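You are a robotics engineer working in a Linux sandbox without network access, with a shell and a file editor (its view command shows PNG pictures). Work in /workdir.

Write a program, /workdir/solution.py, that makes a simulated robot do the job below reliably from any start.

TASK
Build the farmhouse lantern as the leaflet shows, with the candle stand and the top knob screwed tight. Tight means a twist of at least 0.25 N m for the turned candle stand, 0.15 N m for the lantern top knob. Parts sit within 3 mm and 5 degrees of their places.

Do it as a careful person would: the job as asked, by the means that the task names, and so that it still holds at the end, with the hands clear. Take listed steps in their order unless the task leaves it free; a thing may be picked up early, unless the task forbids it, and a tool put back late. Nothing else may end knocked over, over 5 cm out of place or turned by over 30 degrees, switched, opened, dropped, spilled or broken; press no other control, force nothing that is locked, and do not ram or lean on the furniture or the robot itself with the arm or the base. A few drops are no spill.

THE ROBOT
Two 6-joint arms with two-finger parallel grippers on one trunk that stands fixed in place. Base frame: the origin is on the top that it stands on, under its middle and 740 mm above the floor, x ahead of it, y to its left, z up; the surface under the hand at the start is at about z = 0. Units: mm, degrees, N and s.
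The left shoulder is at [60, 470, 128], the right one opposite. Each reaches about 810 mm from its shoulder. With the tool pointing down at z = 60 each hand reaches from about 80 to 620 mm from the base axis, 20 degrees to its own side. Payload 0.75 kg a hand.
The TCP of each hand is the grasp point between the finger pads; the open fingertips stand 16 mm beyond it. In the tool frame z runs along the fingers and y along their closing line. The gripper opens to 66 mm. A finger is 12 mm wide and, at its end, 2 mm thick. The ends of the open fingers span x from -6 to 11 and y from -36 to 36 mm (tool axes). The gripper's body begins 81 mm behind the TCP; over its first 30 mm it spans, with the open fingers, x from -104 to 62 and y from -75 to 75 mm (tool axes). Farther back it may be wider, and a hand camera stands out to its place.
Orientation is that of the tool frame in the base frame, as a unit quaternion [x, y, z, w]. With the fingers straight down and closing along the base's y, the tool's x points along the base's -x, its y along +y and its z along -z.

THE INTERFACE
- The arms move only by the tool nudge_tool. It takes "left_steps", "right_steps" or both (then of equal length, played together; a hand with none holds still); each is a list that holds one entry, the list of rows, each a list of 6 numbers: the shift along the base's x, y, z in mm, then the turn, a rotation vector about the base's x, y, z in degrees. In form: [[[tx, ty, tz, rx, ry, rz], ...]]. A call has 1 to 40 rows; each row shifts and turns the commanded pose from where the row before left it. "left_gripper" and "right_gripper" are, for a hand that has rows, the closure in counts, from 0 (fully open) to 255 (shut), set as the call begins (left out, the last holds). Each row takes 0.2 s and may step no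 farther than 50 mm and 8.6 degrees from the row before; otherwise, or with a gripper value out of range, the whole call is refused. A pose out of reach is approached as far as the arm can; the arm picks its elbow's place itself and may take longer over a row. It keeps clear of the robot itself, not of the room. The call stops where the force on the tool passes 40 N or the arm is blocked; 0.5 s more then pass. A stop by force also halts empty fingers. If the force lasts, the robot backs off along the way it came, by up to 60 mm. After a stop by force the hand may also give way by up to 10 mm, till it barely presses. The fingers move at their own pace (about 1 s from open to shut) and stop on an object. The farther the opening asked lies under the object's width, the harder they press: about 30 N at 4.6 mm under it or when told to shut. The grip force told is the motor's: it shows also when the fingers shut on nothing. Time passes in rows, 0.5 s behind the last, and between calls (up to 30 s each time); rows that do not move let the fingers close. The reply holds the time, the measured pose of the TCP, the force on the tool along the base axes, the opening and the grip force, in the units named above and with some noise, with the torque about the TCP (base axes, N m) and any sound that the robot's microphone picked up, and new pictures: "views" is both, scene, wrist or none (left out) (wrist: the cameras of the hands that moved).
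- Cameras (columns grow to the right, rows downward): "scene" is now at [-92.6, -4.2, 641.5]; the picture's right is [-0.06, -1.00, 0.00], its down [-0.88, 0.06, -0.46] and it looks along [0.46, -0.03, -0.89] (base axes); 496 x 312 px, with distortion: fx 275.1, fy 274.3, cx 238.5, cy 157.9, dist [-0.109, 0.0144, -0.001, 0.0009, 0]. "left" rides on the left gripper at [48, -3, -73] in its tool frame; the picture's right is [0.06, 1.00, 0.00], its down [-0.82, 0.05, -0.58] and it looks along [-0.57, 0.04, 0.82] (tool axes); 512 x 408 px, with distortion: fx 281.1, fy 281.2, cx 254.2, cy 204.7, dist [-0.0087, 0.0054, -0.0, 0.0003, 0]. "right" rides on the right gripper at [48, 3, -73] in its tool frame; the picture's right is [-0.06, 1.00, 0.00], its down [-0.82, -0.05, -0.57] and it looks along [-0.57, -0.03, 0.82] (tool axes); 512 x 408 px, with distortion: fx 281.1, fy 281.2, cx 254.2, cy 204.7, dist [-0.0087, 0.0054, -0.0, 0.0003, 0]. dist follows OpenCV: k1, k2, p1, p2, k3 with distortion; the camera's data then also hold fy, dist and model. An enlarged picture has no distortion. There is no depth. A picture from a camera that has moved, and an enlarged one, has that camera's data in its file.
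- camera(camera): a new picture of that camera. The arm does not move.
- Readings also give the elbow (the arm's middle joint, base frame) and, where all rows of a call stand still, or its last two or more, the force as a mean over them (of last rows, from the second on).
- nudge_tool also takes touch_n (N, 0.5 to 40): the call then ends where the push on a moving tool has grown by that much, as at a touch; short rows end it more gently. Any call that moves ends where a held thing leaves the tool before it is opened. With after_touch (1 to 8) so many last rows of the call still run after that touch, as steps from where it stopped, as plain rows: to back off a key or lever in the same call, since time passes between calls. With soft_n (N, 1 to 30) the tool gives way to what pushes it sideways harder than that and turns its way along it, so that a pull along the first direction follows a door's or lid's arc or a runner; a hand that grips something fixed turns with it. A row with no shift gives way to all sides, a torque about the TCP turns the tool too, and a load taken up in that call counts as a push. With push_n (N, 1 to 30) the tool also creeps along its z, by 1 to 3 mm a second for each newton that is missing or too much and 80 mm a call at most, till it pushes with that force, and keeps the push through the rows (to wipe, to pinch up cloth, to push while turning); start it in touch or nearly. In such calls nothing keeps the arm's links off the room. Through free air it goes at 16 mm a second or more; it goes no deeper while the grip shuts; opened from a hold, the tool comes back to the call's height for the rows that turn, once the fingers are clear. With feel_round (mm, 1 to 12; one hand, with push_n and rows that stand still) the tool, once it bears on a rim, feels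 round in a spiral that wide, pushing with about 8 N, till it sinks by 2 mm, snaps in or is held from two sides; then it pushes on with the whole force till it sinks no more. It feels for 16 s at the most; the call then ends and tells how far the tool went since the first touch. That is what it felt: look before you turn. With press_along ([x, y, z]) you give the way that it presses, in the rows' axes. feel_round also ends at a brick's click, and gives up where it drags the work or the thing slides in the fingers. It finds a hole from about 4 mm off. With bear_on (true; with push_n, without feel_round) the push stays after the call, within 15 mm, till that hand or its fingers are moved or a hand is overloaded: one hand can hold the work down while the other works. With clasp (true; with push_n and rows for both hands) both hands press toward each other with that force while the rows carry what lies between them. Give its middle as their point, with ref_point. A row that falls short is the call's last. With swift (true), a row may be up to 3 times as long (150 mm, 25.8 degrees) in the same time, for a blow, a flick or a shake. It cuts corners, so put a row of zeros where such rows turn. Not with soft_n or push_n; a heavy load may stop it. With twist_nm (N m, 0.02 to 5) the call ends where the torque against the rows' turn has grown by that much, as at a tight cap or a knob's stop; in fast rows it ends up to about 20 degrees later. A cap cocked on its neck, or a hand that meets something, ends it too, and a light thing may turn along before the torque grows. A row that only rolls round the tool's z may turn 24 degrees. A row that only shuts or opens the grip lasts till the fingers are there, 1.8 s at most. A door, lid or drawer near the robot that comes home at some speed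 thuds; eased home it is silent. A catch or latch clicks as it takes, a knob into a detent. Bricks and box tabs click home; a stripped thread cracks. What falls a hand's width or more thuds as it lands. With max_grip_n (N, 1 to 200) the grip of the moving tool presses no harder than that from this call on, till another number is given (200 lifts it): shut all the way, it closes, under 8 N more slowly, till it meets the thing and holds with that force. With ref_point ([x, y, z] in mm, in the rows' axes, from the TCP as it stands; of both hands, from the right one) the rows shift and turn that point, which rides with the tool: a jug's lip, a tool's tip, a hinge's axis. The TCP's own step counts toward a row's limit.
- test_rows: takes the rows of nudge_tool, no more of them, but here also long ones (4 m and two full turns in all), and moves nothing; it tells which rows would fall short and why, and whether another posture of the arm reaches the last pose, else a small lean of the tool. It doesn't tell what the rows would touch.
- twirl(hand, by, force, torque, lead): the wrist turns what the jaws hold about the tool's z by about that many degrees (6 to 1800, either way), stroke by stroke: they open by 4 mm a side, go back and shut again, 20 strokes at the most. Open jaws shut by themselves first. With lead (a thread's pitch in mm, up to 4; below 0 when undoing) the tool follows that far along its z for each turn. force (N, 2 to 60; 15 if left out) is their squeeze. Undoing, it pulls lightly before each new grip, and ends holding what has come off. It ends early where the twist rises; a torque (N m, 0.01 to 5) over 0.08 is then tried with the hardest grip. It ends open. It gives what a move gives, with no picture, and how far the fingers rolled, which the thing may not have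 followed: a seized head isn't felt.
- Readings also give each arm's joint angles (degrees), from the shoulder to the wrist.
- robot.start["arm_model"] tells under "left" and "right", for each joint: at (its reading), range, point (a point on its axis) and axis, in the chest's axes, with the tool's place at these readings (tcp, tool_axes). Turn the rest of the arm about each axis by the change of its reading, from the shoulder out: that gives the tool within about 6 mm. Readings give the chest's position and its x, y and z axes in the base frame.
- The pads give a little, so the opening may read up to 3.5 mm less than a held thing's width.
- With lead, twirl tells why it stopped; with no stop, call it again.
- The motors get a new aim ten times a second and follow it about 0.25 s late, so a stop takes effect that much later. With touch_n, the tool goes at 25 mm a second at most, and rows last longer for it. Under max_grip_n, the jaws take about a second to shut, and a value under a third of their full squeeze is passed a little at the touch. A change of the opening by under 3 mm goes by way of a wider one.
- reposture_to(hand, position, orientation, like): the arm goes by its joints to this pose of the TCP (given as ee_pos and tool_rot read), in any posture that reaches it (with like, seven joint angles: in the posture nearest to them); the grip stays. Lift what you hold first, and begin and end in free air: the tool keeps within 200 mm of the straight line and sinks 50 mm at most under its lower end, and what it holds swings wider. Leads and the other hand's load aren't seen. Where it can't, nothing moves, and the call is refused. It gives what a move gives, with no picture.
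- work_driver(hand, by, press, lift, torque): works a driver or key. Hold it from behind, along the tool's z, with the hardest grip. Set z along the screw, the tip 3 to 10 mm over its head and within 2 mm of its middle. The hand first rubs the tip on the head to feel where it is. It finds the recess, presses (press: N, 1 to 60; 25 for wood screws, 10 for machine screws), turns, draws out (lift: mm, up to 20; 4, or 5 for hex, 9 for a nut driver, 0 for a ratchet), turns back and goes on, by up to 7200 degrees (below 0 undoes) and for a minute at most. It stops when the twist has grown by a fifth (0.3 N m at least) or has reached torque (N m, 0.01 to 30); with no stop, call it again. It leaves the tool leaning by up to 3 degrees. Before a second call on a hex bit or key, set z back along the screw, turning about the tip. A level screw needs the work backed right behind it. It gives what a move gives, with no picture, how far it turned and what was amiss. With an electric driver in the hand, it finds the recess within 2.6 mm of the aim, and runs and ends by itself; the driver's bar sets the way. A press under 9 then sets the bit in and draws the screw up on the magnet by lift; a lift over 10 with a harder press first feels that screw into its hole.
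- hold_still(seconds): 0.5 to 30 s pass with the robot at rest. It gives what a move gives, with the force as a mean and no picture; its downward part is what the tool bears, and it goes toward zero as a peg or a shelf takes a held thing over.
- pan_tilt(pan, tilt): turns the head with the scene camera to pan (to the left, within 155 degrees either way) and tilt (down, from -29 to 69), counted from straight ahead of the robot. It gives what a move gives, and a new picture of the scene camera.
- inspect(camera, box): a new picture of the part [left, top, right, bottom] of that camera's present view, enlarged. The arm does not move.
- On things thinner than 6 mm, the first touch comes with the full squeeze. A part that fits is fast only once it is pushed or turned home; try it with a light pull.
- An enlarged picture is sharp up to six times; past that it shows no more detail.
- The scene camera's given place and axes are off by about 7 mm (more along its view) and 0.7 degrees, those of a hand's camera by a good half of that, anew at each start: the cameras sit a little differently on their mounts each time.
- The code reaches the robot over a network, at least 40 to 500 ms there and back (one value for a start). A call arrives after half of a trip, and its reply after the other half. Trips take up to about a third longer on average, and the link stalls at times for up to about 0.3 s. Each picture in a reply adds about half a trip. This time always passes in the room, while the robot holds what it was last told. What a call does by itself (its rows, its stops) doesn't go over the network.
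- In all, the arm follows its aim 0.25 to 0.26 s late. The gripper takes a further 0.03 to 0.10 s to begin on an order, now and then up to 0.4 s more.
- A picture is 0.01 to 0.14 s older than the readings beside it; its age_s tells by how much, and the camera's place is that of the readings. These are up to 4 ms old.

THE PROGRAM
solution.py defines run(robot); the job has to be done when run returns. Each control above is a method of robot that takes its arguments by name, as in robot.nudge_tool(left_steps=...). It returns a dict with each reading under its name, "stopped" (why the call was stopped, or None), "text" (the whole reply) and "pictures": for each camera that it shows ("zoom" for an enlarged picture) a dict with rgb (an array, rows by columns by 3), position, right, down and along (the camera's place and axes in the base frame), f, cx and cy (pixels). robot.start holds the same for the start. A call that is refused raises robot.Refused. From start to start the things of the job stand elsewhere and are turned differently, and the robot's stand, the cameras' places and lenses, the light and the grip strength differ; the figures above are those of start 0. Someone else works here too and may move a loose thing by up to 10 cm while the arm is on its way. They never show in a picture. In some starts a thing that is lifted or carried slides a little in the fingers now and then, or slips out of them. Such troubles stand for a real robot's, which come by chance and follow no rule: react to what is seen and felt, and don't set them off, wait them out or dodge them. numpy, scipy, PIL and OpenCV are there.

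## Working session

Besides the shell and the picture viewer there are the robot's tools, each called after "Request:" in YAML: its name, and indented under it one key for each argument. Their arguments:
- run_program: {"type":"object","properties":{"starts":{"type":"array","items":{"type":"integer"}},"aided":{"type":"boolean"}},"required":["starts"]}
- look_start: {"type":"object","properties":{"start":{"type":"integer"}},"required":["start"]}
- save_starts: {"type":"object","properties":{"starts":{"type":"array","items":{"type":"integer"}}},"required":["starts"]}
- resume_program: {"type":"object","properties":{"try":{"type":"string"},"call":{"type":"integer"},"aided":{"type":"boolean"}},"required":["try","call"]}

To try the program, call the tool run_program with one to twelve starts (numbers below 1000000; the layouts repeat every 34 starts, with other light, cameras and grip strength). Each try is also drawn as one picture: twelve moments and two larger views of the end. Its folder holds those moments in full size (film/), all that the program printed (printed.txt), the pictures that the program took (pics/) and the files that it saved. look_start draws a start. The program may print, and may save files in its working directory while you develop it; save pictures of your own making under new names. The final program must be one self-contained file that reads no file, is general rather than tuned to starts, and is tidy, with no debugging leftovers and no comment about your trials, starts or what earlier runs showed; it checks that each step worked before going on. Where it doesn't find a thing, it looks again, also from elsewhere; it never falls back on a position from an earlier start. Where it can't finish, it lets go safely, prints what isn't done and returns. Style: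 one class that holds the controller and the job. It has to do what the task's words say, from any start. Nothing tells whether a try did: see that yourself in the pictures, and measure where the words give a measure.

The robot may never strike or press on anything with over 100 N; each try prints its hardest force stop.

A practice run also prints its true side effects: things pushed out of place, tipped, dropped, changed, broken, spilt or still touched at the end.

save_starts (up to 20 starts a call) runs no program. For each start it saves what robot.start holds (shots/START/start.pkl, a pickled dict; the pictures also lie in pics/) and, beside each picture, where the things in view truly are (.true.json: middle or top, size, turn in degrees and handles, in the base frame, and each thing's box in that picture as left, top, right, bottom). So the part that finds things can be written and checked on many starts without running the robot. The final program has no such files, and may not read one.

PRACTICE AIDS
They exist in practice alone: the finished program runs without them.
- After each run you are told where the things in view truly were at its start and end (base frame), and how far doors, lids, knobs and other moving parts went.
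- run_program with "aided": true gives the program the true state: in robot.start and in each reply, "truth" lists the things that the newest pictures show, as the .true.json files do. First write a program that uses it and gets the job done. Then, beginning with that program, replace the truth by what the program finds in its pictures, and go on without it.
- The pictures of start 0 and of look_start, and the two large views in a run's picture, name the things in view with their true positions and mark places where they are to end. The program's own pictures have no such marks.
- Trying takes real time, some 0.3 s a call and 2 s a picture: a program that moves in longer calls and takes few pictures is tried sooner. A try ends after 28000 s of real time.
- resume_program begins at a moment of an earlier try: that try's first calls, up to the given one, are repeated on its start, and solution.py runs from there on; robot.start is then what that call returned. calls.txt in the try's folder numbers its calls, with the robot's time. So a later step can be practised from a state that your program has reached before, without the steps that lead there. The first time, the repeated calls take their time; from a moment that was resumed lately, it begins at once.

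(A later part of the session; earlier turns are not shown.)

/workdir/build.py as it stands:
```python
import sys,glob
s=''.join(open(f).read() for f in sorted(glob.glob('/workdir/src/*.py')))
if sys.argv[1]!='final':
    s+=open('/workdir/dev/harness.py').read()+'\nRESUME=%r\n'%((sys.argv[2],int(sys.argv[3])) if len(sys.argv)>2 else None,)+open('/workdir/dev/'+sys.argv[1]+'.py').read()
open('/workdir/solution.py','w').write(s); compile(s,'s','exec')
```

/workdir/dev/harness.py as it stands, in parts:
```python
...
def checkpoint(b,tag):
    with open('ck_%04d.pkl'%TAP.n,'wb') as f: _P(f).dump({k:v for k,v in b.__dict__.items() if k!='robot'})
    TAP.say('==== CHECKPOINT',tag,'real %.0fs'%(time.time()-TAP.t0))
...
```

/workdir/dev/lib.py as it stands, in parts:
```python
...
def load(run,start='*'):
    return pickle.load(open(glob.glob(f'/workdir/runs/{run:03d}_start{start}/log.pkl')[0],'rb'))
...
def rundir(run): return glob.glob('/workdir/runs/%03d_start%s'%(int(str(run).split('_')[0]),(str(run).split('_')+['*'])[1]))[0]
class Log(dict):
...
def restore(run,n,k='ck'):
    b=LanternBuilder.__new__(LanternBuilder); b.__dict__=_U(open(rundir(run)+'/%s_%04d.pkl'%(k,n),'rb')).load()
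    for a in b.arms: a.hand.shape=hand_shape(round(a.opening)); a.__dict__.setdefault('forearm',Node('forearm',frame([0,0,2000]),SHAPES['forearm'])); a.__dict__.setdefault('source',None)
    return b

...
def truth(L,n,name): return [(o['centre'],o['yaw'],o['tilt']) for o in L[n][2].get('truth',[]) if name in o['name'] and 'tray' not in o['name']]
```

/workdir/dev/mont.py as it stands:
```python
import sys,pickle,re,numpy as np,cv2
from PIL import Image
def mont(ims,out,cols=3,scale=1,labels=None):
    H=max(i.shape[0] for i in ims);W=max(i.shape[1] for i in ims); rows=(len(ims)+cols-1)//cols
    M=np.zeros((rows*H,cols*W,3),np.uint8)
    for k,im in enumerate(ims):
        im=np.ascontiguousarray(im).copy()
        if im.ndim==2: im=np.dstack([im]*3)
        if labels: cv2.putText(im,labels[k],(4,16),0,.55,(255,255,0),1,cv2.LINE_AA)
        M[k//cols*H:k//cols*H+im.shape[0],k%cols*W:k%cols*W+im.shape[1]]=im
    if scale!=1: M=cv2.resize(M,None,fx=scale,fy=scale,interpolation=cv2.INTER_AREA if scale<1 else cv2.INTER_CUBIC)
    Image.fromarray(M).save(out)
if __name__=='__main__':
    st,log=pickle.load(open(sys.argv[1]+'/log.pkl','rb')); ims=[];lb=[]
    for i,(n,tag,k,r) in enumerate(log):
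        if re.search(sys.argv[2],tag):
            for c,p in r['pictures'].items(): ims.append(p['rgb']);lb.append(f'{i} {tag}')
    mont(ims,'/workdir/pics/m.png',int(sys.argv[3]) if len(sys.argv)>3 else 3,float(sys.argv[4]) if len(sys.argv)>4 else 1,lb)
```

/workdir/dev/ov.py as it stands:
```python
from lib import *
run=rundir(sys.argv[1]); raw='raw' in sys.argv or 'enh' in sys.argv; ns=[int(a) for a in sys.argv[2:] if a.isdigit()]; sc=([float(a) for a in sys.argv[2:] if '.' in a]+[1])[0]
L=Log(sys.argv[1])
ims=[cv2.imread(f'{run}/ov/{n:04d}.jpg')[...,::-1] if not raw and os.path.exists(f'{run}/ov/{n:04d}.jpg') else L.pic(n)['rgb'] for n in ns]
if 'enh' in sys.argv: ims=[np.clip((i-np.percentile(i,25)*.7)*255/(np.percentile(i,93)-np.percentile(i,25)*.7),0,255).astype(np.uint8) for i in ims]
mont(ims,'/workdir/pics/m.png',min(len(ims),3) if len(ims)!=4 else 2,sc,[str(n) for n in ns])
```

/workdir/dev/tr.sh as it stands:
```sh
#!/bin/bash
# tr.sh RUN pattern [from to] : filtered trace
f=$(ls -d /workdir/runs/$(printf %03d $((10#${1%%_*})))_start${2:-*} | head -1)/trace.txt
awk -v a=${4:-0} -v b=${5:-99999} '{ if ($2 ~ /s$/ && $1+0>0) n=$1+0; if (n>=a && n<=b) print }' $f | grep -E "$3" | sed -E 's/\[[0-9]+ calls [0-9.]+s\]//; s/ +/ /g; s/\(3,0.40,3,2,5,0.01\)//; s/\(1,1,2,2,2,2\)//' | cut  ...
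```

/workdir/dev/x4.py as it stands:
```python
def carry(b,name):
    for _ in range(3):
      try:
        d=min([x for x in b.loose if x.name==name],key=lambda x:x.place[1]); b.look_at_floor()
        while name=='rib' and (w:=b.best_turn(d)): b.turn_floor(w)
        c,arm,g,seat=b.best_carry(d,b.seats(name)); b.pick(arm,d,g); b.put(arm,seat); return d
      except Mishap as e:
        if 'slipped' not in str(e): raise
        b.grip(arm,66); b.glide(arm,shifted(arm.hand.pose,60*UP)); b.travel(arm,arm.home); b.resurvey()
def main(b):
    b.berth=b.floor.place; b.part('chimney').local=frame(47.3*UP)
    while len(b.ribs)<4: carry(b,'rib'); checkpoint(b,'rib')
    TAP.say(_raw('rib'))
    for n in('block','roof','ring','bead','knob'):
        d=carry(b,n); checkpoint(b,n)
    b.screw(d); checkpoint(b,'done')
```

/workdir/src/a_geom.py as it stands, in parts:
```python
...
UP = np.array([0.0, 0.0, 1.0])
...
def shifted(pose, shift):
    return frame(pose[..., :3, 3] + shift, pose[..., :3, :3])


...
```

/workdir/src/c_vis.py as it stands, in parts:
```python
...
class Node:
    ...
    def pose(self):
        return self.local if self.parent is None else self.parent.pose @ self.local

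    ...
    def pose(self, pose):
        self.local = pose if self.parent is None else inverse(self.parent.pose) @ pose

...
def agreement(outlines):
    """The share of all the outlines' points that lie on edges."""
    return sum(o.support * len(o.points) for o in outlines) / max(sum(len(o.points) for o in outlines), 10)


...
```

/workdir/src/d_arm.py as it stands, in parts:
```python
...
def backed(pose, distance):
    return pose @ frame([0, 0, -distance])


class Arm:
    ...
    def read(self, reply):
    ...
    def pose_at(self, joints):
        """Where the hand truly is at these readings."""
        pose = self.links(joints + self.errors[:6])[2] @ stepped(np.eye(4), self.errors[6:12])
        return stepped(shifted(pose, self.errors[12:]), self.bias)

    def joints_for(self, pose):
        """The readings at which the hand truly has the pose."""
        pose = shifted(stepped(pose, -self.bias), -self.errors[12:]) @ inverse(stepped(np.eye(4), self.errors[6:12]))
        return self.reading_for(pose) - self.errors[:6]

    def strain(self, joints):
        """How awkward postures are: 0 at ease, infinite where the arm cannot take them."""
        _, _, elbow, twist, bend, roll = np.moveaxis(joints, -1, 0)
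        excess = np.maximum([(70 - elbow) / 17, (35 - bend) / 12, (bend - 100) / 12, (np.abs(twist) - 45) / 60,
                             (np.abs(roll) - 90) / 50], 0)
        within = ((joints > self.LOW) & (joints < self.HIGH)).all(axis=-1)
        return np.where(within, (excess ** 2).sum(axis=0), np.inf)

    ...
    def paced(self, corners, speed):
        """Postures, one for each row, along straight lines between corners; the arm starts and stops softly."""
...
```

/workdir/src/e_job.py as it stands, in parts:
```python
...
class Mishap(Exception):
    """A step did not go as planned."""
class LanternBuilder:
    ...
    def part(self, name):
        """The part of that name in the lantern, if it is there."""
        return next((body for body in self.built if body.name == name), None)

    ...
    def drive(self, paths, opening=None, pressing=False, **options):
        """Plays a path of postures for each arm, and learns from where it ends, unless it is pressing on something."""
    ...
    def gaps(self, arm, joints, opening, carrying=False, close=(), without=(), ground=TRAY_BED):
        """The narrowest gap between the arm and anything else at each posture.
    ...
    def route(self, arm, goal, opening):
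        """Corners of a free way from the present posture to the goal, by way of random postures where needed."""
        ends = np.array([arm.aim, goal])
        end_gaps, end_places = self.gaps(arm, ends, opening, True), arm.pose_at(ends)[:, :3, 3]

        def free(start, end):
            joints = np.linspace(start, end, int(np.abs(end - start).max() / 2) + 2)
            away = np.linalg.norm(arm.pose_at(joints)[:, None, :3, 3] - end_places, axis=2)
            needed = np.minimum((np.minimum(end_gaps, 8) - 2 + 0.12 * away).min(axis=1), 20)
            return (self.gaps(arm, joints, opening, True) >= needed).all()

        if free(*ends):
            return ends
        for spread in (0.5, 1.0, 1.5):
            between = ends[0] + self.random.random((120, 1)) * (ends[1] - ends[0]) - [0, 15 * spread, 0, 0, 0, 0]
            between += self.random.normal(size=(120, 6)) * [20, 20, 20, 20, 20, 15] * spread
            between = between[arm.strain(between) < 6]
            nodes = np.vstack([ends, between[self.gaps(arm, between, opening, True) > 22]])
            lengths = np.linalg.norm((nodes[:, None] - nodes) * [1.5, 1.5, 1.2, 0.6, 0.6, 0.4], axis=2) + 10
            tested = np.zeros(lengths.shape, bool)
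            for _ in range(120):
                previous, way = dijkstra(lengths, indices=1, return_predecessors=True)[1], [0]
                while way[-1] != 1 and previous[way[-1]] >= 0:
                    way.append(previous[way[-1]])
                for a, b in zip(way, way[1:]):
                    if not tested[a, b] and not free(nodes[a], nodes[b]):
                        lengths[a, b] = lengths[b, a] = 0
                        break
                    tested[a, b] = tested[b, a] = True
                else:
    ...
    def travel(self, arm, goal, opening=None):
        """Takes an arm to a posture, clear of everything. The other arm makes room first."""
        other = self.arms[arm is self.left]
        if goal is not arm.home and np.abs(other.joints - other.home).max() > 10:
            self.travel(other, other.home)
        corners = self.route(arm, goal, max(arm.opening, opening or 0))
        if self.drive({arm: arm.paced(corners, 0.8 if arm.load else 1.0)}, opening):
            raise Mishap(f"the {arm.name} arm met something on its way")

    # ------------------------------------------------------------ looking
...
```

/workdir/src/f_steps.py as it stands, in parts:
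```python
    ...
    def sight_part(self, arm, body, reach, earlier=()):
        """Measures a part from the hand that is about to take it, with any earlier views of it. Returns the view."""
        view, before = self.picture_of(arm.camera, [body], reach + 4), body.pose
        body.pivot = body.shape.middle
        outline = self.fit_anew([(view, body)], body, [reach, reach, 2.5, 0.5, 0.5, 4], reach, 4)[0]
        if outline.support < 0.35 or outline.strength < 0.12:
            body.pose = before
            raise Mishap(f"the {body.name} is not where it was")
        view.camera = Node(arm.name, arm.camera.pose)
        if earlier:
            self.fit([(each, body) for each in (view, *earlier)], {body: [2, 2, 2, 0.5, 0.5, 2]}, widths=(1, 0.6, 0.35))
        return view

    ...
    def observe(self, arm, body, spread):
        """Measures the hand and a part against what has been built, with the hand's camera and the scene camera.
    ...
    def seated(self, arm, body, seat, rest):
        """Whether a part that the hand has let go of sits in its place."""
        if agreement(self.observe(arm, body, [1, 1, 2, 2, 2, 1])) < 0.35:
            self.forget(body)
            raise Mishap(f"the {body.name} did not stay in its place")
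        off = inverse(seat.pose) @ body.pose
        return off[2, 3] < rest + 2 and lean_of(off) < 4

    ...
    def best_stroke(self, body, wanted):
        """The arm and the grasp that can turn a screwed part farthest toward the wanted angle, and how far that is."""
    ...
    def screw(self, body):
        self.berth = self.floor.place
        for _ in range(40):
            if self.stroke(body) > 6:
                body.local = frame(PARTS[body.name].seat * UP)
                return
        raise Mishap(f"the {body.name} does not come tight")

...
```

```bash
cd /workdir && W=220 dev/tr.sh 19 9 'lower|wiggle|seated|MISHAP|best_|turn_floor|!!|CHECK|travel|look_at|rel '
```

```text
 411 838s look_at_floor -> 0.80 [286.8 47. ] -50.0 s:flo 0.67/326 s:sta 0.75/185
 411 838s best_turn rib -> 30 
 411 838s best_stroke stand 30 -> (right,[ 7.7 0. 53.4],30) 
 412 850s travel left [ 20.3 -36.4 102.5 -3.6 104.5 19.1] -> [ 19. -35.9 100.9 -3.1 105.7 19.4]
 413 856s travel right [ 47.1 38.4 69.7 50.3 75. -104.6] 66 -> [ 46.8 39.7 70. 50.3 75.3 -105.2]
 424 870s look_at_floor -> 1.72 [287. 47.] -69.0 s:flo 0.73/346 s:sta 0.67/217
 424 870s turn_floor 30 -> [294.0, 44.0, 60.0] y26.0 t0 floor [294.0, 44.0, 22.0] y21.0 t0
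 424 870s best_turn rib -> 0 
 424 870s best_carry rib (rib,rib) -> (3.34,left,[-3.7 -9.2 55.1],rib) 
 425 881s travel right [-20.3 -36.4 102.5 3.6 104.5 -19.1] -> [-18.5 -35.9 99.7 2.3 105.7 -18.2]
 426 885s travel left [-30.5 -1.9 120.1 -10.1 68.8 -39.1] 30.40 -> [-30.6 -1.4 120.3 -9.5 69.1 -39.4]
 434 908s travel left [ -82.9 56.2 56.1 72.9 97.1 -125.2] -> [ -82.9 57.3 55.6 73.4 97.1 -123.7]
 435 908s look_at_floor -> 0.42 [287.4 47.1] -68.3 s:flo 0.82/120 s:sta 0.89/215
 rel [ 19.2 -44.2 137. ] true [ 19. -46. 133.] tilt 1.4/2 yaw -70.0
 rel [ 16.7 -44.3 132.7] true [ 18. -45. 130.] tilt 0.4/1 yaw -69.0
 445 918s lower left rib 11 0.06 -> 13.50 xy [-0.2 -2. ] F [-1.1 7.9 0.4] rel [ 15.4 -43.6 119.6] true [ 16. -45. 117.] tilt 0.3/1 yaw -69.0
 447 922s lower left rib -5.00 0.15 -> 3.02 xy [ 0.2 -1.7] F [-2.1 2.4 5.7] rel [ 15. -43.6 108.9] true [ 15. -45. 106.] tilt 0.1/1 yaw -69.0
 449 927s wiggle left rib -7.00 [0. 0.] -> 2.67 xy [ 0.6 -0.7] F [-2.1 7.2 6.4] rel [ 15.9 -43.2 108.4] true [ 16. -43. 106.] tilt 0.4/0 yaw -68.0
 rel [ 14.3 -41.5 107.3] true [ 15. -41. 106.] tilt 1.9/1 yaw -69.0
 454 930s seated left rib rib 0.00 -> False 
 459 942s wiggle left rib -10.00 (0,0) -> 1.24 xy [ 0.6 -0.5] F [-1.7 8.7 4. ] rel [ 16. -43.3 107.1] true [ 16. -43. 106.] tilt 0.3/0 yaw -68.0
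 rel [ 16.7 -41.3 104.8] true [ 16. -42. 106.] tilt 1.7/1 yaw -68.0
 464 945s seated left rib rib 0.00 -> True 
 464 945s ==== CHECKPOINT rib real 125s
 465 945s look_at_floor -> 1.89 [287.1 45.8] -67.6 s:flo 0.68/161 s:sta 0.84/213
 465 945s best_turn rib -> 105 
 465 945s best_stroke stand 105 -> (left,[ 0. -8.7 52. ],60) 
 465 945s travel left [ -84.6 38.5 75.5 51.7 91.7 -119.8] 66 MISHAP no free way for the left arm
 465 945s turn_floor 105 MISHAP no free way for the left arm
 while name=='rib' and (w:=b.best_turn(d)): b.turn_floor(w)
 File "solution.py", line 1587, in turn_floor
 self.travel(arm, arm.joints_for(backed(body.pose @ grasp, stages[0][0])), opening_for(body.name, 9))
 File "solution.py", line 1061, in travel
```

```bash
cd /workdir && python3 - <<'E'
p='src/e_job.py'; s=open(p).read()
s=s.replace('''        for spread in (0.5, 1.0, 1.5):
''','''        exits = arm.joints_for(np.concatenate([shifted(backed(arm.pose_at(ends), back), rise * UP)
                                               for back in (0, 30, 70, 130) for rise in (0, 40, 100, 200) if back + rise]))
        exits = np.vstack([exits[arm.strain(exits) < 12], arm.home])
        exits = exits[self.gaps(arm, exits, opening, True) > end_gaps.min()]
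        for spread in (0.5, 1.0, 1.5):
''')
s=s.replace("nodes = np.vstack([ends, between[","nodes = np.vstack([ends, exits, between[")
s=s.replace("            for _ in range(120):\n","            for _ in range(250):\n")
s=s.replace("by way of random postures where needed.","by way of other postures where needed.")
open(p,'w').write(s)
p='src/f_steps.py'; s=open(p).read()
s=s.replace('''        if agreement(self.observe(arm, body, [1, 1, 2, 2, 2, 1])) < 0.35:''','''        spread = [0.2, 0.2, 2, 1, 1, 1] if body.name == "rib" else [1, 1, 2, 2, 2, 1]
        if agreement(self.observe(arm, body, spread)) < 0.35:''')
s=s.replace("off[2, 3] < rest + 2 and","off[2, 3] < rest + 2.3 and")
open(p,'w').write(s)
E
cat > dev/t10.py <<'E'
from lib import *
import time
b=restore('019_9',464); st=b.part('stand')
arm,g,ang=b.best_stroke(st,105); goal=arm.joints_for(backed(st.pose@g,30)); print(arm.name,arm.aim,goal,b.gaps(arm,np.array([arm.aim,goal]),66,True))
t=time.time(); print(b.route(arm,goal,66),time.time()-t)
E
cd dev && python3 t10.py
```

```text
left [ -83.63   61.79   52.     72.98   98.88 -127.37] [ -84.56   37.67   77.01   52.17   90.48 -119.83] [-1.22 11.99]
[[ -83.63   61.79   52.     72.98   98.88 -127.37]
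 [ -86.22   48.71   43.44   61.79   92.1  -120.63]
 [ -90.92   39.16   67.12   50.27  100.23 -116.5 ]
 [ -84.56   37.67   77.01   52.17   90.48 -119.83]] 0.6432173252105713
```

```bash
cd /workdir && python3 - <<'E'
p='src/e_job.py'; s=open(p).read()
s=s.replace('''        corners = self.route(arm, goal, max(arm.opening, opening or 0))
        if self.drive({arm: arm.paced(corners, 0.8 if arm.load else 1.0)}, opening):
            raise Mishap(f"the {arm.name} arm met something on its way")
''','''        if self.drive({arm: arm.paced(self.route(arm, goal, arm.opening), 0.8 if arm.load else 1.0)}):
            raise Mishap(f"the {arm.name} arm met something on its way")
        if opening and abs(opening - arm.opening) > 1.5:
            self.drive({arm: [arm.aim] * int(abs(opening - arm.opening) / 14)}, opening)
''')
s=s.replace('''        """Takes an arm to a posture, clear of everything. The other arm makes room first."""''','''        """Takes an arm to a posture, clear of everything, and sets its fingers there. The other arm makes room first."""''')
s=s.replace("[arm.aim] * int(abs(opening - arm.opening) / 14)}","[arm.aim] * int(abs(opening - arm.opening) / 14 + 1)}")
open(p,'w').write(s)
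E
python3 build.py x4 019_start9 464
```

```text
(no output)
```

Request:
resume_program:
  try: "019_start9"
  call: 464
  aided: true

```text
start 9: the program ran to its end; ended at 1278 s after 157 calls; force stops 0; side effects: none; picture: runs/020_start9/film.png
truly, at the start (base frame, mm): lantern floor middle [263.0, 11.0, 22.0], turned -166.0 degrees; small glass dish middle [408.0, -270.0, 12.0], turned 0.0 degrees; flameless votive middle [599.0, -274.0, 29.0], turned -176.0 degrees; glass chimney middle [278.0, -155.0, 31.0], turned 86.0 degrees; lantern rib middle [320.0, 366.0, 13.0], turned -90.0 degrees; lantern rib middle [328.0, 319.0, 13.0], turned -90.0 degrees; lantern rib middle [320.0, 272.0, 13.0], turned -90.0 degrees; lantern rib middle [328.0, 225.0, 13.0], turned -90.0 degrees; lantern crown block middle [298.0, -284.0, 38.0], turned 146.0 degrees; tin lantern roof middle [219.0, -424.0, 13.0], turned -120.0 degrees; boxwood ring middle [380.0, -170.0, 7.0], turned -55.0 degrees; large spacer bead middle [445.0, -89.0, 10.0], turned 24.0 degrees; turned candle stand middle [204.0, -308.0, 31.0], turned -136.0 degrees; lantern top knob middle [222.0, 498.0, 20.0], turned 40.0 degrees; lantern parts tray middle [320.0, -335.0, 7.0], turned -90.0 degrees; lantern rib tray middle [320.0, 295.0, 7.0], turned -90.0 degrees
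truly, at the end (base frame, mm): lantern floor middle [302.0, 40.0, 22.0], turned -71.0 degrees; small glass dish middle [301.0, 40.0, 37.0], turned 141.0 degrees; flameless votive middle [301.0, 40.0, 101.0], turned 21.0 degrees; glass chimney middle [302.0, 39.0, 111.0], turned -32.0 degrees; lantern rib middle [317.0, -4.0, 106.0], turned -71.0 degrees; lantern rib middle [258.0, 25.0, 106.0], turned -161.0 degrees; lantern rib middle [345.0, 54.0, 106.0], turned 19.0 degrees; lantern rib middle [287.0, 83.0, 106.0], turned 109.0 degrees; lantern crown block middle [302.0, 39.0, 227.0], turned -71.0 degrees; tin lantern roof middle [302.0, 39.0, 222.0], turned -5.0 degrees; boxwood ring middle [380.0, -170.0, 7.0], turned -55.0 degrees; large spacer bead middle [445.0, -89.0, 10.0], turned 24.0 degrees; turned candle stand middle [302.0, 40.0, 60.0], turned -66.0 degrees; lantern top knob middle [222.0, 498.0, 20.0], turned 40.0 degrees; lantern parts tray middle [320.0, -335.0, 7.0], turned -90.0 degrees; lantern leaflet middle [596.0, 5.0, 133.0], turned -91.0 degrees
EXC Mishap('the ring is not where it was')
```

```bash
cd /workdir && W=200 dev/tr.sh 20 9 'lower|wiggle|seated|MISHAP|best_|turn_floor|!!|CHECK|rel |sight_part'
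```

```text
 465 946s best_turn rib -> 105 
 465 946s best_stroke stand 105 -> (left,[ 0. -8.7 52. ],60) 
 468 957s sight_part left stand 5 () -> . moved [-0.7 0.7 0.1 0.5 -0.2 -4.1] l:sta 0.85/113 like 0.38
 475 972s turn_floor 105 -> [296.0, 48.0, 60.0] y-27.0 t0 floor [296.0, 48.0, 22.0] y-32.0 t0
 475 972s best_turn rib -> 45 
 475 972s best_stroke stand 45 -> (left,[-8.7 0. 52. ],40) 
 477 998s sight_part left stand 5 () -> . moved [ 0.9 0.2 -1.3 0.2 1.3 -2.1] l:sta 0.84/114 like 0.32
 485 1010s turn_floor 45 -> [305.0, 45.0, 60.0] y-57.0 t0 floor [305.0, 45.0, 22.0] y-62.0 t0
 485 1010s best_turn rib -> 15 
 485 1010s best_stroke stand 15 -> (right,[-0. 7.7 53.4],15) 
 488 1030s sight_part right stand 5 () -> . moved [ 0.8 -0.9 0.1 0.1 0.3 1.6] r:sta 0.90/252 like 0.30
 496 1044s turn_floor 15 -> [302.0, 40.0, 60.0] y-67.0 t0 floor [302.0, 40.0, 22.0] y-72.0 t0
 496 1044s best_turn rib -> 0 
 496 1044s best_carry rib (rib) -> (3.05,left,[-3.7 -9.2 55.1],rib) 
 500 1057s sight_part left rib 20 () -> . moved [ 2.6 1.3 3.8 -0.2 -0.6 1.2] l:rib 0.79/198 like 0.48
 502 1060s sight_part left rib 4 (.) -> . moved [-0.8 -0.2 -1.8 0.3 -0.5 -0.1] l:rib 0.81/180 like 0.49
 rel [ 16.2 -45.3 129.7] true [ 16. -46. 126.] tilt 1.4/2 yaw -72.0
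 rel [ 15.7 -43.3 131.5] true [ 16. -45. 128.] tilt 0.7/2 yaw -71.0
 520 1112s lower left rib 11 0.06 -> 11.70 xy [ 0.9 -1.3] F [-0.5 6.7 0.4] rel [ 13.8 -44.8 117.6] true [ 14. -46. 114.] tilt 0.2/2 yaw -72.0
 522 1116s lower left rib -5.00 0.15 -> 3.71 xy [ 0.8 -0.7] F [-3. 7.2 7.1] rel [ 13.2 -44.7 109.5] true [ 14. -46. 107.] tilt 0.7/1 yaw -72.0
 524 1121s wiggle left rib -7.00 [0. 0.] -> 3.41 xy [1.3 0.2] F [-0.5 6.3 5.9] rel [ 14.3 -43.8 109. ] true [ 15. -45. 106.] tilt 0.9/1 yaw -71.0
 rel [ 13.9 -42.4 105.8] true [ 14. -43. 106.] tilt 1.5/1 yaw -71.0
 529 1124s seated left rib rib 0.00 -> True 
 529 1124s ==== CHECKPOINT rib real 201s
 530 1124s best_carry block (block) -> (1.44,right,[ 0. 3.7 20.9],block) 
 533 1144s sight_part right block 20 () -> . moved [ 2. 1.2 0.2 -0.3 0. 0.1] r:blo 0.92/238 like 0.47
 535 1146s sight_part right block 4 (.) -> . moved [-0. 0.5 0.6 0.3 0.1 -0.1] r:blo 0.95/224 like 0.19
 rel [ 1.5 3.8 241.2] true [ 2. 2. 241.] tilt 2.3/2 yaw -71.0
 rel [ 1.3 0.2 242.6] true [ 1. -1. 242.] tilt 0.2/0 yaw -72.0
 551 1175s lower right block 1 0.06 -> 0.59 xy [0.6 0.3] F [5.2 4.7 0.9] rel [ -0.3 -0.7 227.9] true [ 0. -2. 228.] tilt 0.4/0 yaw -72.0
 553 1178s lower right block -5.00 0.15 -> 0.26 xy [ 0.8 -0.8] F [5. 7.4 4.2] rel [ -1. -0.2 227.6] true [ -1. -2. 227.] tilt 0.9/1 yaw -72.0
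 rel [ -0.3 0.8 227.1] true [ 0. -1. 227.] tilt 0.2/0 yaw -72.0
 558 1182s seated right block block 0.00 -> True 
 558 1182s ==== CHECKPOINT block real 265s
 559 1182s best_carry roof (roof) -> (2.95,right,[ 0. 3.7 22.4],roof) 
 563 1197s sight_part right roof 20 () -> . moved [ 3.3 0.8 0. -0.2 -0. 0. ] r:roo 0.94/158 like 0.48
 565 1200s sight_part right roof 4 (.) -> . moved [-0.3 0.1 0.2 0.1 0. 0. ] r:roo 0.95/171 like 0.47
 570 1212s !! nudge_tool stopped in row 12 (right hand): the held thing left the tool
 570 1212s travel right [ 63.9 15.7 65.4 1.8 59.8 -11. ] MISHAP the roof slipped out of the fingers
 570 1212s put right roof MISHAP the roof slipped out of the fingers
 587 1221s best_carry roof (roof) -> (1.29,right,[-3.6 1. 22.4],roof) 
 590 1233s sight_part right roof 20 () -> . moved [ 2.6 1.1 -0.2 0.1 0.1 -0. ] r:roo 0.98/189 like 0.54
 592 1235s sight_part right roof 4 (.) -> . moved [-0.1 0.1 0.3 0.1 -0.1 -0. ] r:roo 0.99/173 like 0.52
 rel [ 1.2 5.3 270.7] true [ 2. 4. 270.] tilt 1.1/1 yaw -5.0
 rel [ 0.7 0.6 273. ] true [ 1. -1. 273.] tilt 0.2/0 yaw -5.0
 608 1258s lower right roof 37 0.06 -> 37.40 xy [-0.1 -0.1] F [3.5 6.4 1.8] rel [ -0.4 0.3 258.5] true [ 0. -1. 258.] tilt 0.7/0 yaw -5.0
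 610 1262s lower right roof -5.00 0.15 -> 0.92 xy [-0.3 -0.1] F [2.3 5.7 4.1] rel [ -0.5 0.3 222.1] true [ 0. -1. 222.] tilt 1.4/1 yaw -5.0
 rel [ -0.1 0.2 222.1] true [ 0. -1. 222.] tilt 0.5/0 yaw -5.0
 615 1266s seated right roof roof 0.00 -> True 
 615 1266s ==== CHECKPOINT roof real 341s
 616 1266s best_carry ring (ring) -> (8.35,right,[-0. -2. 19.4],ring) 
 619 1275s sight_part right ring 20 () -> . moved [0.2 1.5 0.9 0. 0.1 0. ] r:rin 0.72/114 like 0.18
 621 1278s sight_part right ring 4 (.) MISHAP the ring is not where it was
 621 1278s pick right ring [-0. -2. 19.4] MISHAP the ring is not where it was
 c,arm,g,seat=b.best_carry(d,b.seats(name)); b.pick(arm,d,g); b.put(arm,seat); return d
 views.append(self.sight_part(arm, body, reach, views))
 File "solution.py", line 1345, in sight_part
```

```bash
cd /workdir && python3 dev/ov.py 020_9 619 621 548 605 603 615 1.2
```

```text
(no output)
```

View /workdir/pics/m.png

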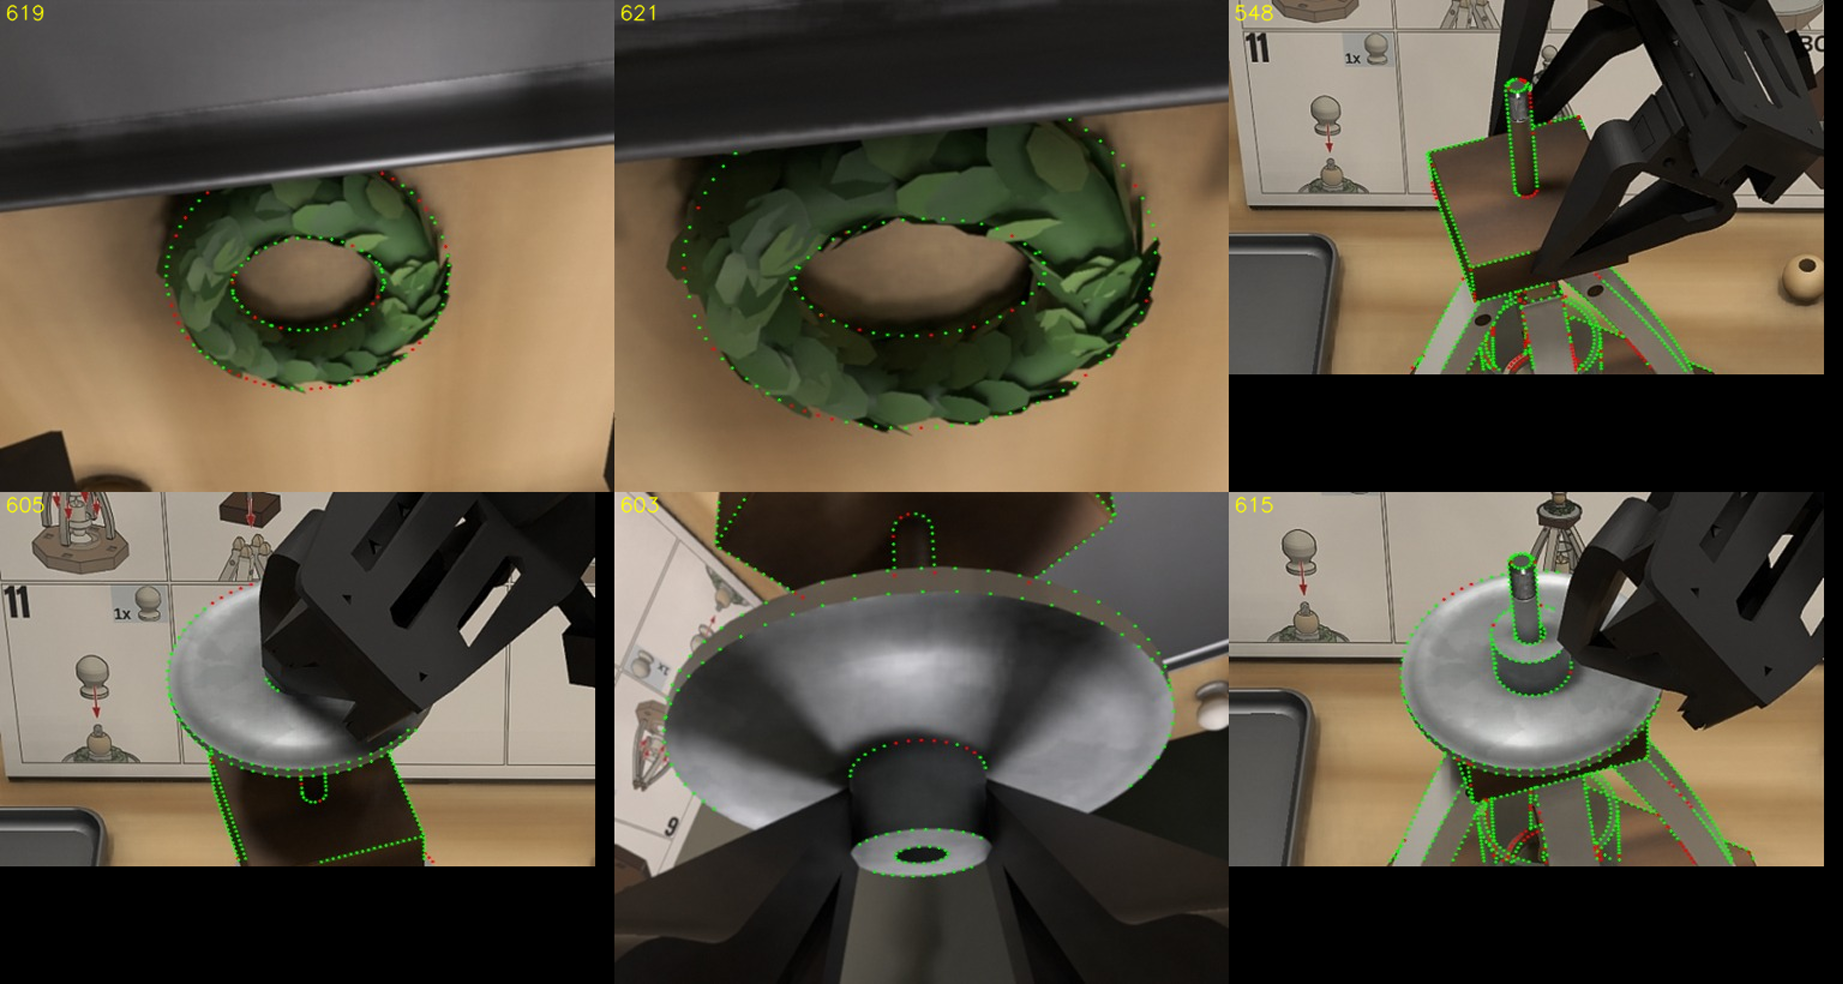

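```bash
cd /workdir && python3 - <<'E'
p='src/f_steps.py'; s=open(p).read()
s=s.replace("if outline.support < 0.35 or outline.strength < 0.12:","if outline.support < 0.35 or (outline.strength < 0.09 and not earlier):")
open(p,'w').write(s)
p='dev/x4.py'; s=open(p).read()
s=s.replace("        d=carry(b,n); checkpoint(b,n)\n    b.screw(d)","        if not b.part(n): carry(b,n); checkpoint(b,n)\n    b.screw(b.part('knob'))")
open(p,'w').write(s)
E
python3 build.py x4 020_start9 615
```

```text
(no output)
```

Request:
resume_program:
  try: "020_start9"
  call: 615
  aided: true

```text
start 9: the program ran to its end; ended at 1363 s after 65 calls; force stops 0; side effects: none; picture: runs/021_start9/film.png
truly, at the start (base frame, mm): lantern floor middle [263.0, 11.0, 22.0], turned -166.0 degrees; small glass dish middle [408.0, -270.0, 12.0], turned 0.0 degrees; flameless votive middle [599.0, -274.0, 29.0], turned -176.0 degrees; glass chimney middle [278.0, -155.0, 31.0], turned 86.0 degrees; lantern rib middle [320.0, 366.0, 13.0], turned -90.0 degrees; lantern rib middle [328.0, 319.0, 13.0], turned -90.0 degrees; lantern rib middle [320.0, 272.0, 13.0], turned -90.0 degrees; lantern rib middle [328.0, 225.0, 13.0], turned -90.0 degrees; lantern crown block middle [298.0, -284.0, 38.0], turned 146.0 degrees; tin lantern roof middle [219.0, -424.0, 13.0], turned -120.0 degrees; boxwood ring middle [380.0, -170.0, 7.0], turned -55.0 degrees; large spacer bead middle [445.0, -89.0, 10.0], turned 24.0 degrees; turned candle stand middle [204.0, -308.0, 31.0], turned -136.0 degrees; lantern top knob middle [222.0, 498.0, 20.0], turned 40.0 degrees; lantern parts tray middle [320.0, -335.0, 7.0], turned -90.0 degrees; lantern rib tray middle [320.0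, 295.0, 7.0], turned -90.0 degrees
truly, at the end (base frame, mm): lantern floor middle [302.0, 39.0, 22.0], turned -71.0 degrees; small glass dish middle [301.0, 40.0, 37.0], turned 141.0 degrees; flameless votive middle [302.0, 39.0, 101.0], turned 21.0 degrees; glass chimney middle [301.0, 40.0, 111.0], turned -35.0 degrees; lantern rib middle [315.0, -3.0, 106.0], turned -71.0 degrees; lantern rib middle [259.0, 26.0, 106.0], turned -161.0 degrees; lantern rib middle [344.0, 55.0, 106.0], turned 19.0 degrees; lantern rib middle [288.0, 82.0, 106.0], turned 109.0 degrees; tin lantern roof middle [142.0, -191.0, 37.0], turned -81.0 degrees; boxwood ring middle [321.0, 50.0, 195.0], turned -8.0 degrees; large spacer bead middle [445.0, -89.0, 10.0], turned 24.0 degrees; turned candle stand middle [302.0, 39.0, 60.0], turned -66.0 degrees; lantern top knob middle [222.0, 498.0, 20.0], turned 40.0 degrees; lantern parts tray middle [320.0, -335.0, 7.0], turned -90.0 degrees; lantern rib tray middle [320.0, 295.0, 7.0], turned -90.0 degrees
EXC ValueError('min() iterable argument is empty')
```

```bash
cd /workdir && W=220 dev/tr.sh 21 9 '.' | head -50
```

```text
 615 1268s [318.0, -2.0, 106.0] y-71.0 t1 [259.0, 26.0, 106.0] y-161.0 t1 [344.0, 54.0, 106.0] y19.0 t1 [289.0, 82.0, 106.0] y109.0 t1
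 616 1268s look_at_floor -> 0.22 [295.1 42.6] -161.1 s:flo 0.73/332 s:sta 0.72/225
 616 1268s best_carry ring (ring) -> (8.36,right,[-0. -2. 19.4],ring) 
 618 1276s travel right [ 28. 8.8 114.2 33.9 48.4 -87.9] 66 -> [ 31.5 19.5 92. 30.7 78.3 -135.4]
 619 1276s sight_part right ring 20 () -> . moved [-0.5 1.1 -0.8 0. 0. -0. ] like 0.07
 620 1281s settle right [ 371.7 -181.2 39.4] 2.50 -> [ 0.5 -0.1 1.8 -1. -0.4 0.4]
 621 1281s sight_part right ring 4 (.) -> . moved [ 1.9 4. -1.3 -0.2 0.2 0.1] r:rin 0.87/118 like 0.17
 625 1288s settle right [ 374.1 -165.2 17.4] 1.50 -> [ 2.3 -0.7 1.6 0.2 -0.2 -0.3]
 626 1290s grip right 0 -> (52.2, 31.6)
 628 1293s sight_load right -> moved [ 0.4 -0.1 0.7 -1.2 -0.1 -0. ] r:rin 0.56/117 w 52.2 match 58 58
 628 1293s pick right ring [-0. -2. 19.4] -> 
 629 1299s travel right [66.1 24.6 48.2 -5.2 78.2 2.1] -> [66.5 27.1 44.2 -6.7 80.2 2.1]
 630 1299s look_at_floor -> 0.11 [295. 42.6] -161.1 s:flo 0.77/332 s:sta 0.66/226
 633 1299s observe right ring  -> bias [-1.7 1.3 -2.3 -0.5 0.1 -0. ] body [-2.6 0.1 -2. 2.3 -2. -0. ]
 r:blo 0.21/19 s:blo 0.47/17 r:roo 0.54/26 r:roo 0.49/99 s:roo 0.37/120 r:rin 0.80/118 r:rin 0.81/118
 rel [ 0.8 5. 274.4] true [ 2. 4. 276.] tilt 1.4/3 yaw -86.0
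 635 1304s settle right [296.5 45. 257.8] 2.00 [11.9 0.2 19.1] -> [-1.3 -0.1 -1.6 -0.3 0.2 0.1]
 638 1304s observe right ring  -> bias [-3.9 -0.4 3.3 -0.6 0.6 -0. ] body [-1.3 -0. 0.8 0.2 0.1 0. ]
 s:chi 0.61/18 s:rib 1.00/40 r:blo 0.76/49 r:blo 0.67/49 s:blo 0.27/60 r:roo 0.60/50 r:roo 0.41/76 s:roo 0.44/100 r:rin 0.81/111 r:rin 0.74/111
 rel [ -3.5 -2.5 247.2] true [ 1. 0. 242.] tilt 1.4/1 yaw -85.0
 641 1312s settle right [296.7 45.8 254.7] 1.00 [12.7 0.2 17.8] -> [-0.2 -0.1 -0.4 -0.1 -0. 0.2]
 643 1315s sight_load right -> moved [ 0.2 0. -0.1 -0.8 0.2 0. ] r:rin 0.87/94 w 52.2 match 49 50
 643 1315s lower right ring 3 0.06 -> 4.35 xy [0. 0.6] F [4.7 7.2 3. ] rel [ 1.1 0.8 226.3] true [ 5. 3. 222.] tilt 1.3/3 yaw -87.0
 645 1318s sight_load right -> moved [ 0.1 -0.1 -0.1 0.1 -0. 0. ] r:rin 0.54/91 w 52.2 match 46 44
 645 1318s lower right ring -5.00 0.15 -> -3.69 xy [-1.8 -0.7] F [1.9 6.1 2.4] rel [ -1. 0.8 218.2] true [ 3. 3. 214.] tilt 0.8/3 yaw -87.0
 646 1320s grip right 65 -> (65.4, 0.2)
 650 1322s observe right ring (1,1,2,2,2,1) -> bias [-0.5 1.3 0.3 -0.1 -0.3 -0.1] body [-0.6 0.5 -3.4 -5.3 -0.8 -0. ]
 s:flo 0.86/22 s:chi 0.62/63 r:rib 0.94/34 s:rib 0.97/33 s:rib 0.41/37 s:rib 0.71/24 s:rib 0.90/68 r:blo 0.67/24 r:blo 0.60/58 s:blo 0.31/59 r:roo 0.60/96 r:roo 0.43/161 s:roo 0.41/81 r:rin 0.68/90 r:rin 0.52/90 s:rin 0.
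 rel [ 2. -0.6 218.8] true [ 3. 2. 212.] tilt 5.5/0 yaw -87.0
 650 1322s seated right ring ring 0.00 -> False 
 652 1328s settle right [298.7 44. 233.8] 1.50 -> [ 0.4 0.1 -0.8 0.1 0. 0.3]
 653 1330s grip right 0 -> (52.0, 31.9)
 655 1334s sight_load right -> moved [-0.2 -0.2 0.4 -0.7 -0.3 -0. ] r:rin 0.02/87 w 52.0 match 39 39
 655 1334s wiggle right ring -10.00 (0,0) -> -1.92 xy [4.4 2.1] F [-2.1 -6.2 2.8] rel [ 6. -1.5 220.3] true [ 8. 1. 213.] tilt 2.4/5 yaw -89.0
 656 1336s grip right 65 -> (65.2, 0.1)
 660 1338s observe right ring (1,1,2,2,2,1) -> bias [-0. 0.8 -2.6 0.6 -0.6 0.1] body [-0.7 2.1 2.6 1.8 1.4 -0. ]
 s:flo 0.85/20 s:chi 0.49/61 s:rib 1.00/32 s:rib 0.69/32 s:rib 0.62/26 s:rib 0.90/67 r:blo 0.71/21 r:blo 0.60/53 s:blo 0.43/58 r:roo 0.42/84 r:roo 0.36/130 s:roo 0.40/82 r:rin 0.43/107 r:rin 0.44/107 s:rin 0.60/25
 rel [ 2.5 -3.4 224.6] true [ 23. 6. 197.] tilt 1.9/54 yaw -98.0
 660 1338s seated right ring ring 0.00 -> False 
 662 1343s settle right [299.2 44. 238.6] 1.50 -> [-0.3 -0.7 2.1 0.1 -0.1 -0.1]
 663 1346s grip right 0 -> (0.3, 23.8)
 664 1350s wiggle right ring -10.00 (0,0) MISHAP the ring slipped out of the fingers
 664 1350s put right ring MISHAP the ring slipped out of the fingers
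 665 1353s grip right 66 -> (65.7, 0.0)
 667 1362s travel right [-20.3 -36.4 102.5 3.6 104.5 -19.1] -> [-22.4 -36.2 100. 4.8 105.5 -20.4]
 668 1362s look_at_floor -> 2.05 [294.9 42.6] -161.0 s:flo 0.78/329 s:sta 0.57/225
 680 1362s resurvey -> 
 680 1362s Traceback (most recent call last):
 File "solution.py", line 1721, in run
 try: main(b)
```

View /workdir/runs/021_start9/film.png

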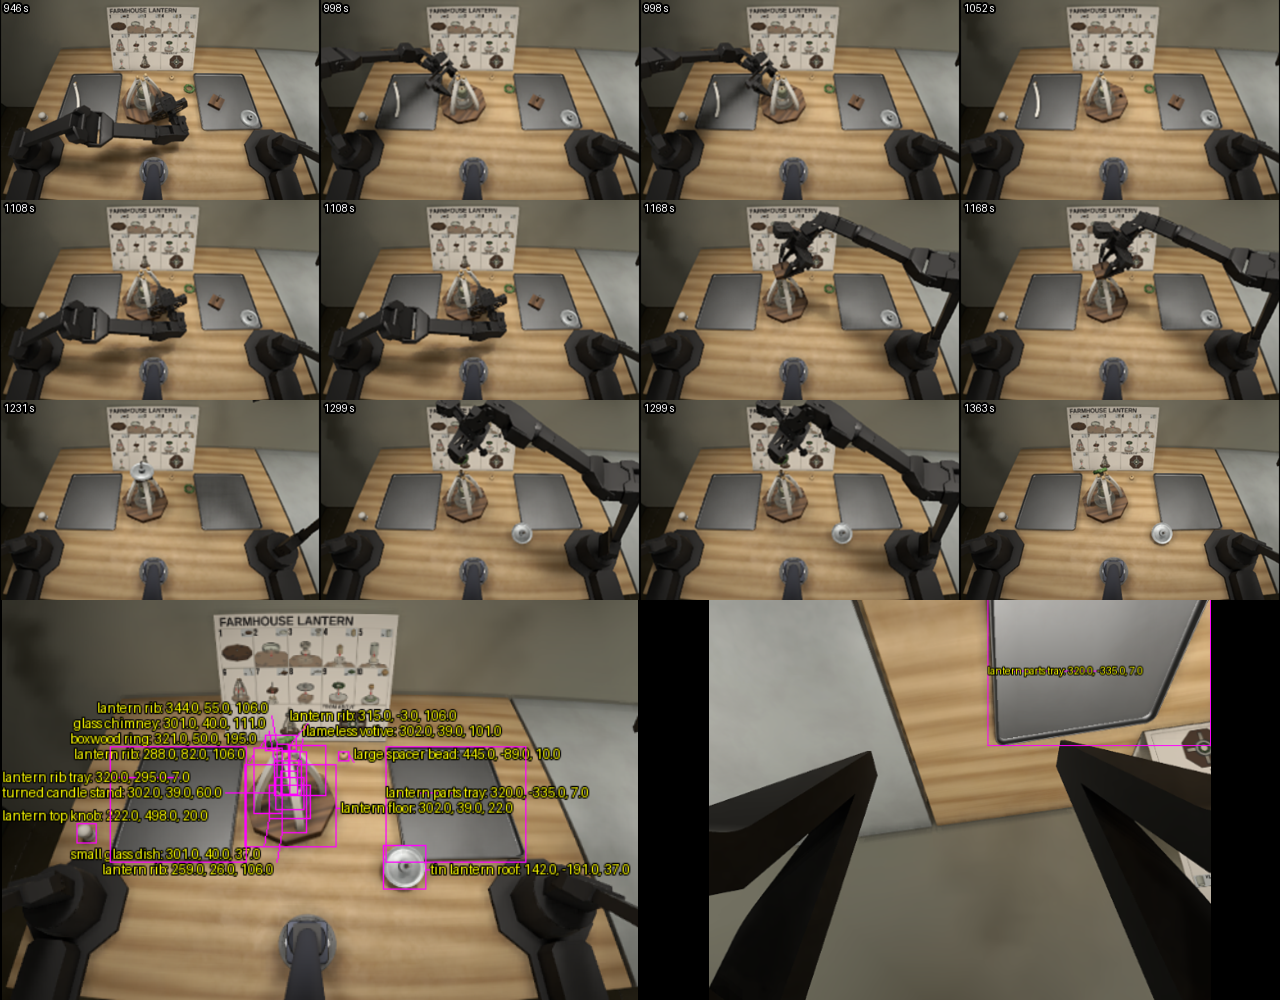

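```bash
cd /workdir/dev && python3 - <<'E'
from lib import *
A,B=Log('020_9'),Log('021_9')
a=[A[m][2] for m in range(615,600,-1) if 'left_ee_pos' in A[m][2]][0]; 
f=open(rundir('021_9')+'/log.pkl','rb'); n,name,k,b=pickle.load(f)
print(a['right_ee_pos'],a['right_joint angles'],a['time_s']); print(b.get('right_ee_pos'),b.get('right_joint angles'),b.get('time_s'))
print(truth(B,616,'roof'),truth(B,616,'block'),B[617][2]['right_ee_pos'])
E
sed -n '566,574p;612,618p' ../runs/021_start9/calls.txt | cut -c1-150;  sed -n '568,572p' ../runs/020_start9/calls.txt | cut -c1-150
```

```text
[288.6, 9.7, 265.0] [65.5, 8.3, 0.0, 81.5, -3.4, 50.0, -2.7] 1266.2
[274.5, 53.3, 292.0] [60.6, 21.9, 0.0, 55.5, 21.8, 71.2, -75.5] 1268.4
[([142.0, -191.0, 37.0], -81.0, 19)] [([141.0, -190.0, 41.0], 82.0, 19)] [358.8, -169.7, 109.1]
566 1202.1 s nudge_tool
567 1204.2 s nudge_tool
568 1206.6 s nudge_tool
569 1206.7 s inspect
570 1217.4 s nudge_tool
571 1219.8 s nudge_tool
572 1222.0 s nudge_tool
573 1226.6 s nudge_tool
574 1226.7 s inspect
612 1268.0 s nudge_tool
613 1268.1 s inspect
614 1268.2 s inspect
615 1268.4 s inspect
616 1268.5 s inspect
617 1273.4 s nudge_tool
618 1275.6 s nudge_tool
568 1206.6 s nudge_tool
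569 1206.7 s inspect
570 1211.8 s nudge_tool
571 1214.6 s nudge_tool
572 1216.8 s nudge_tool
```

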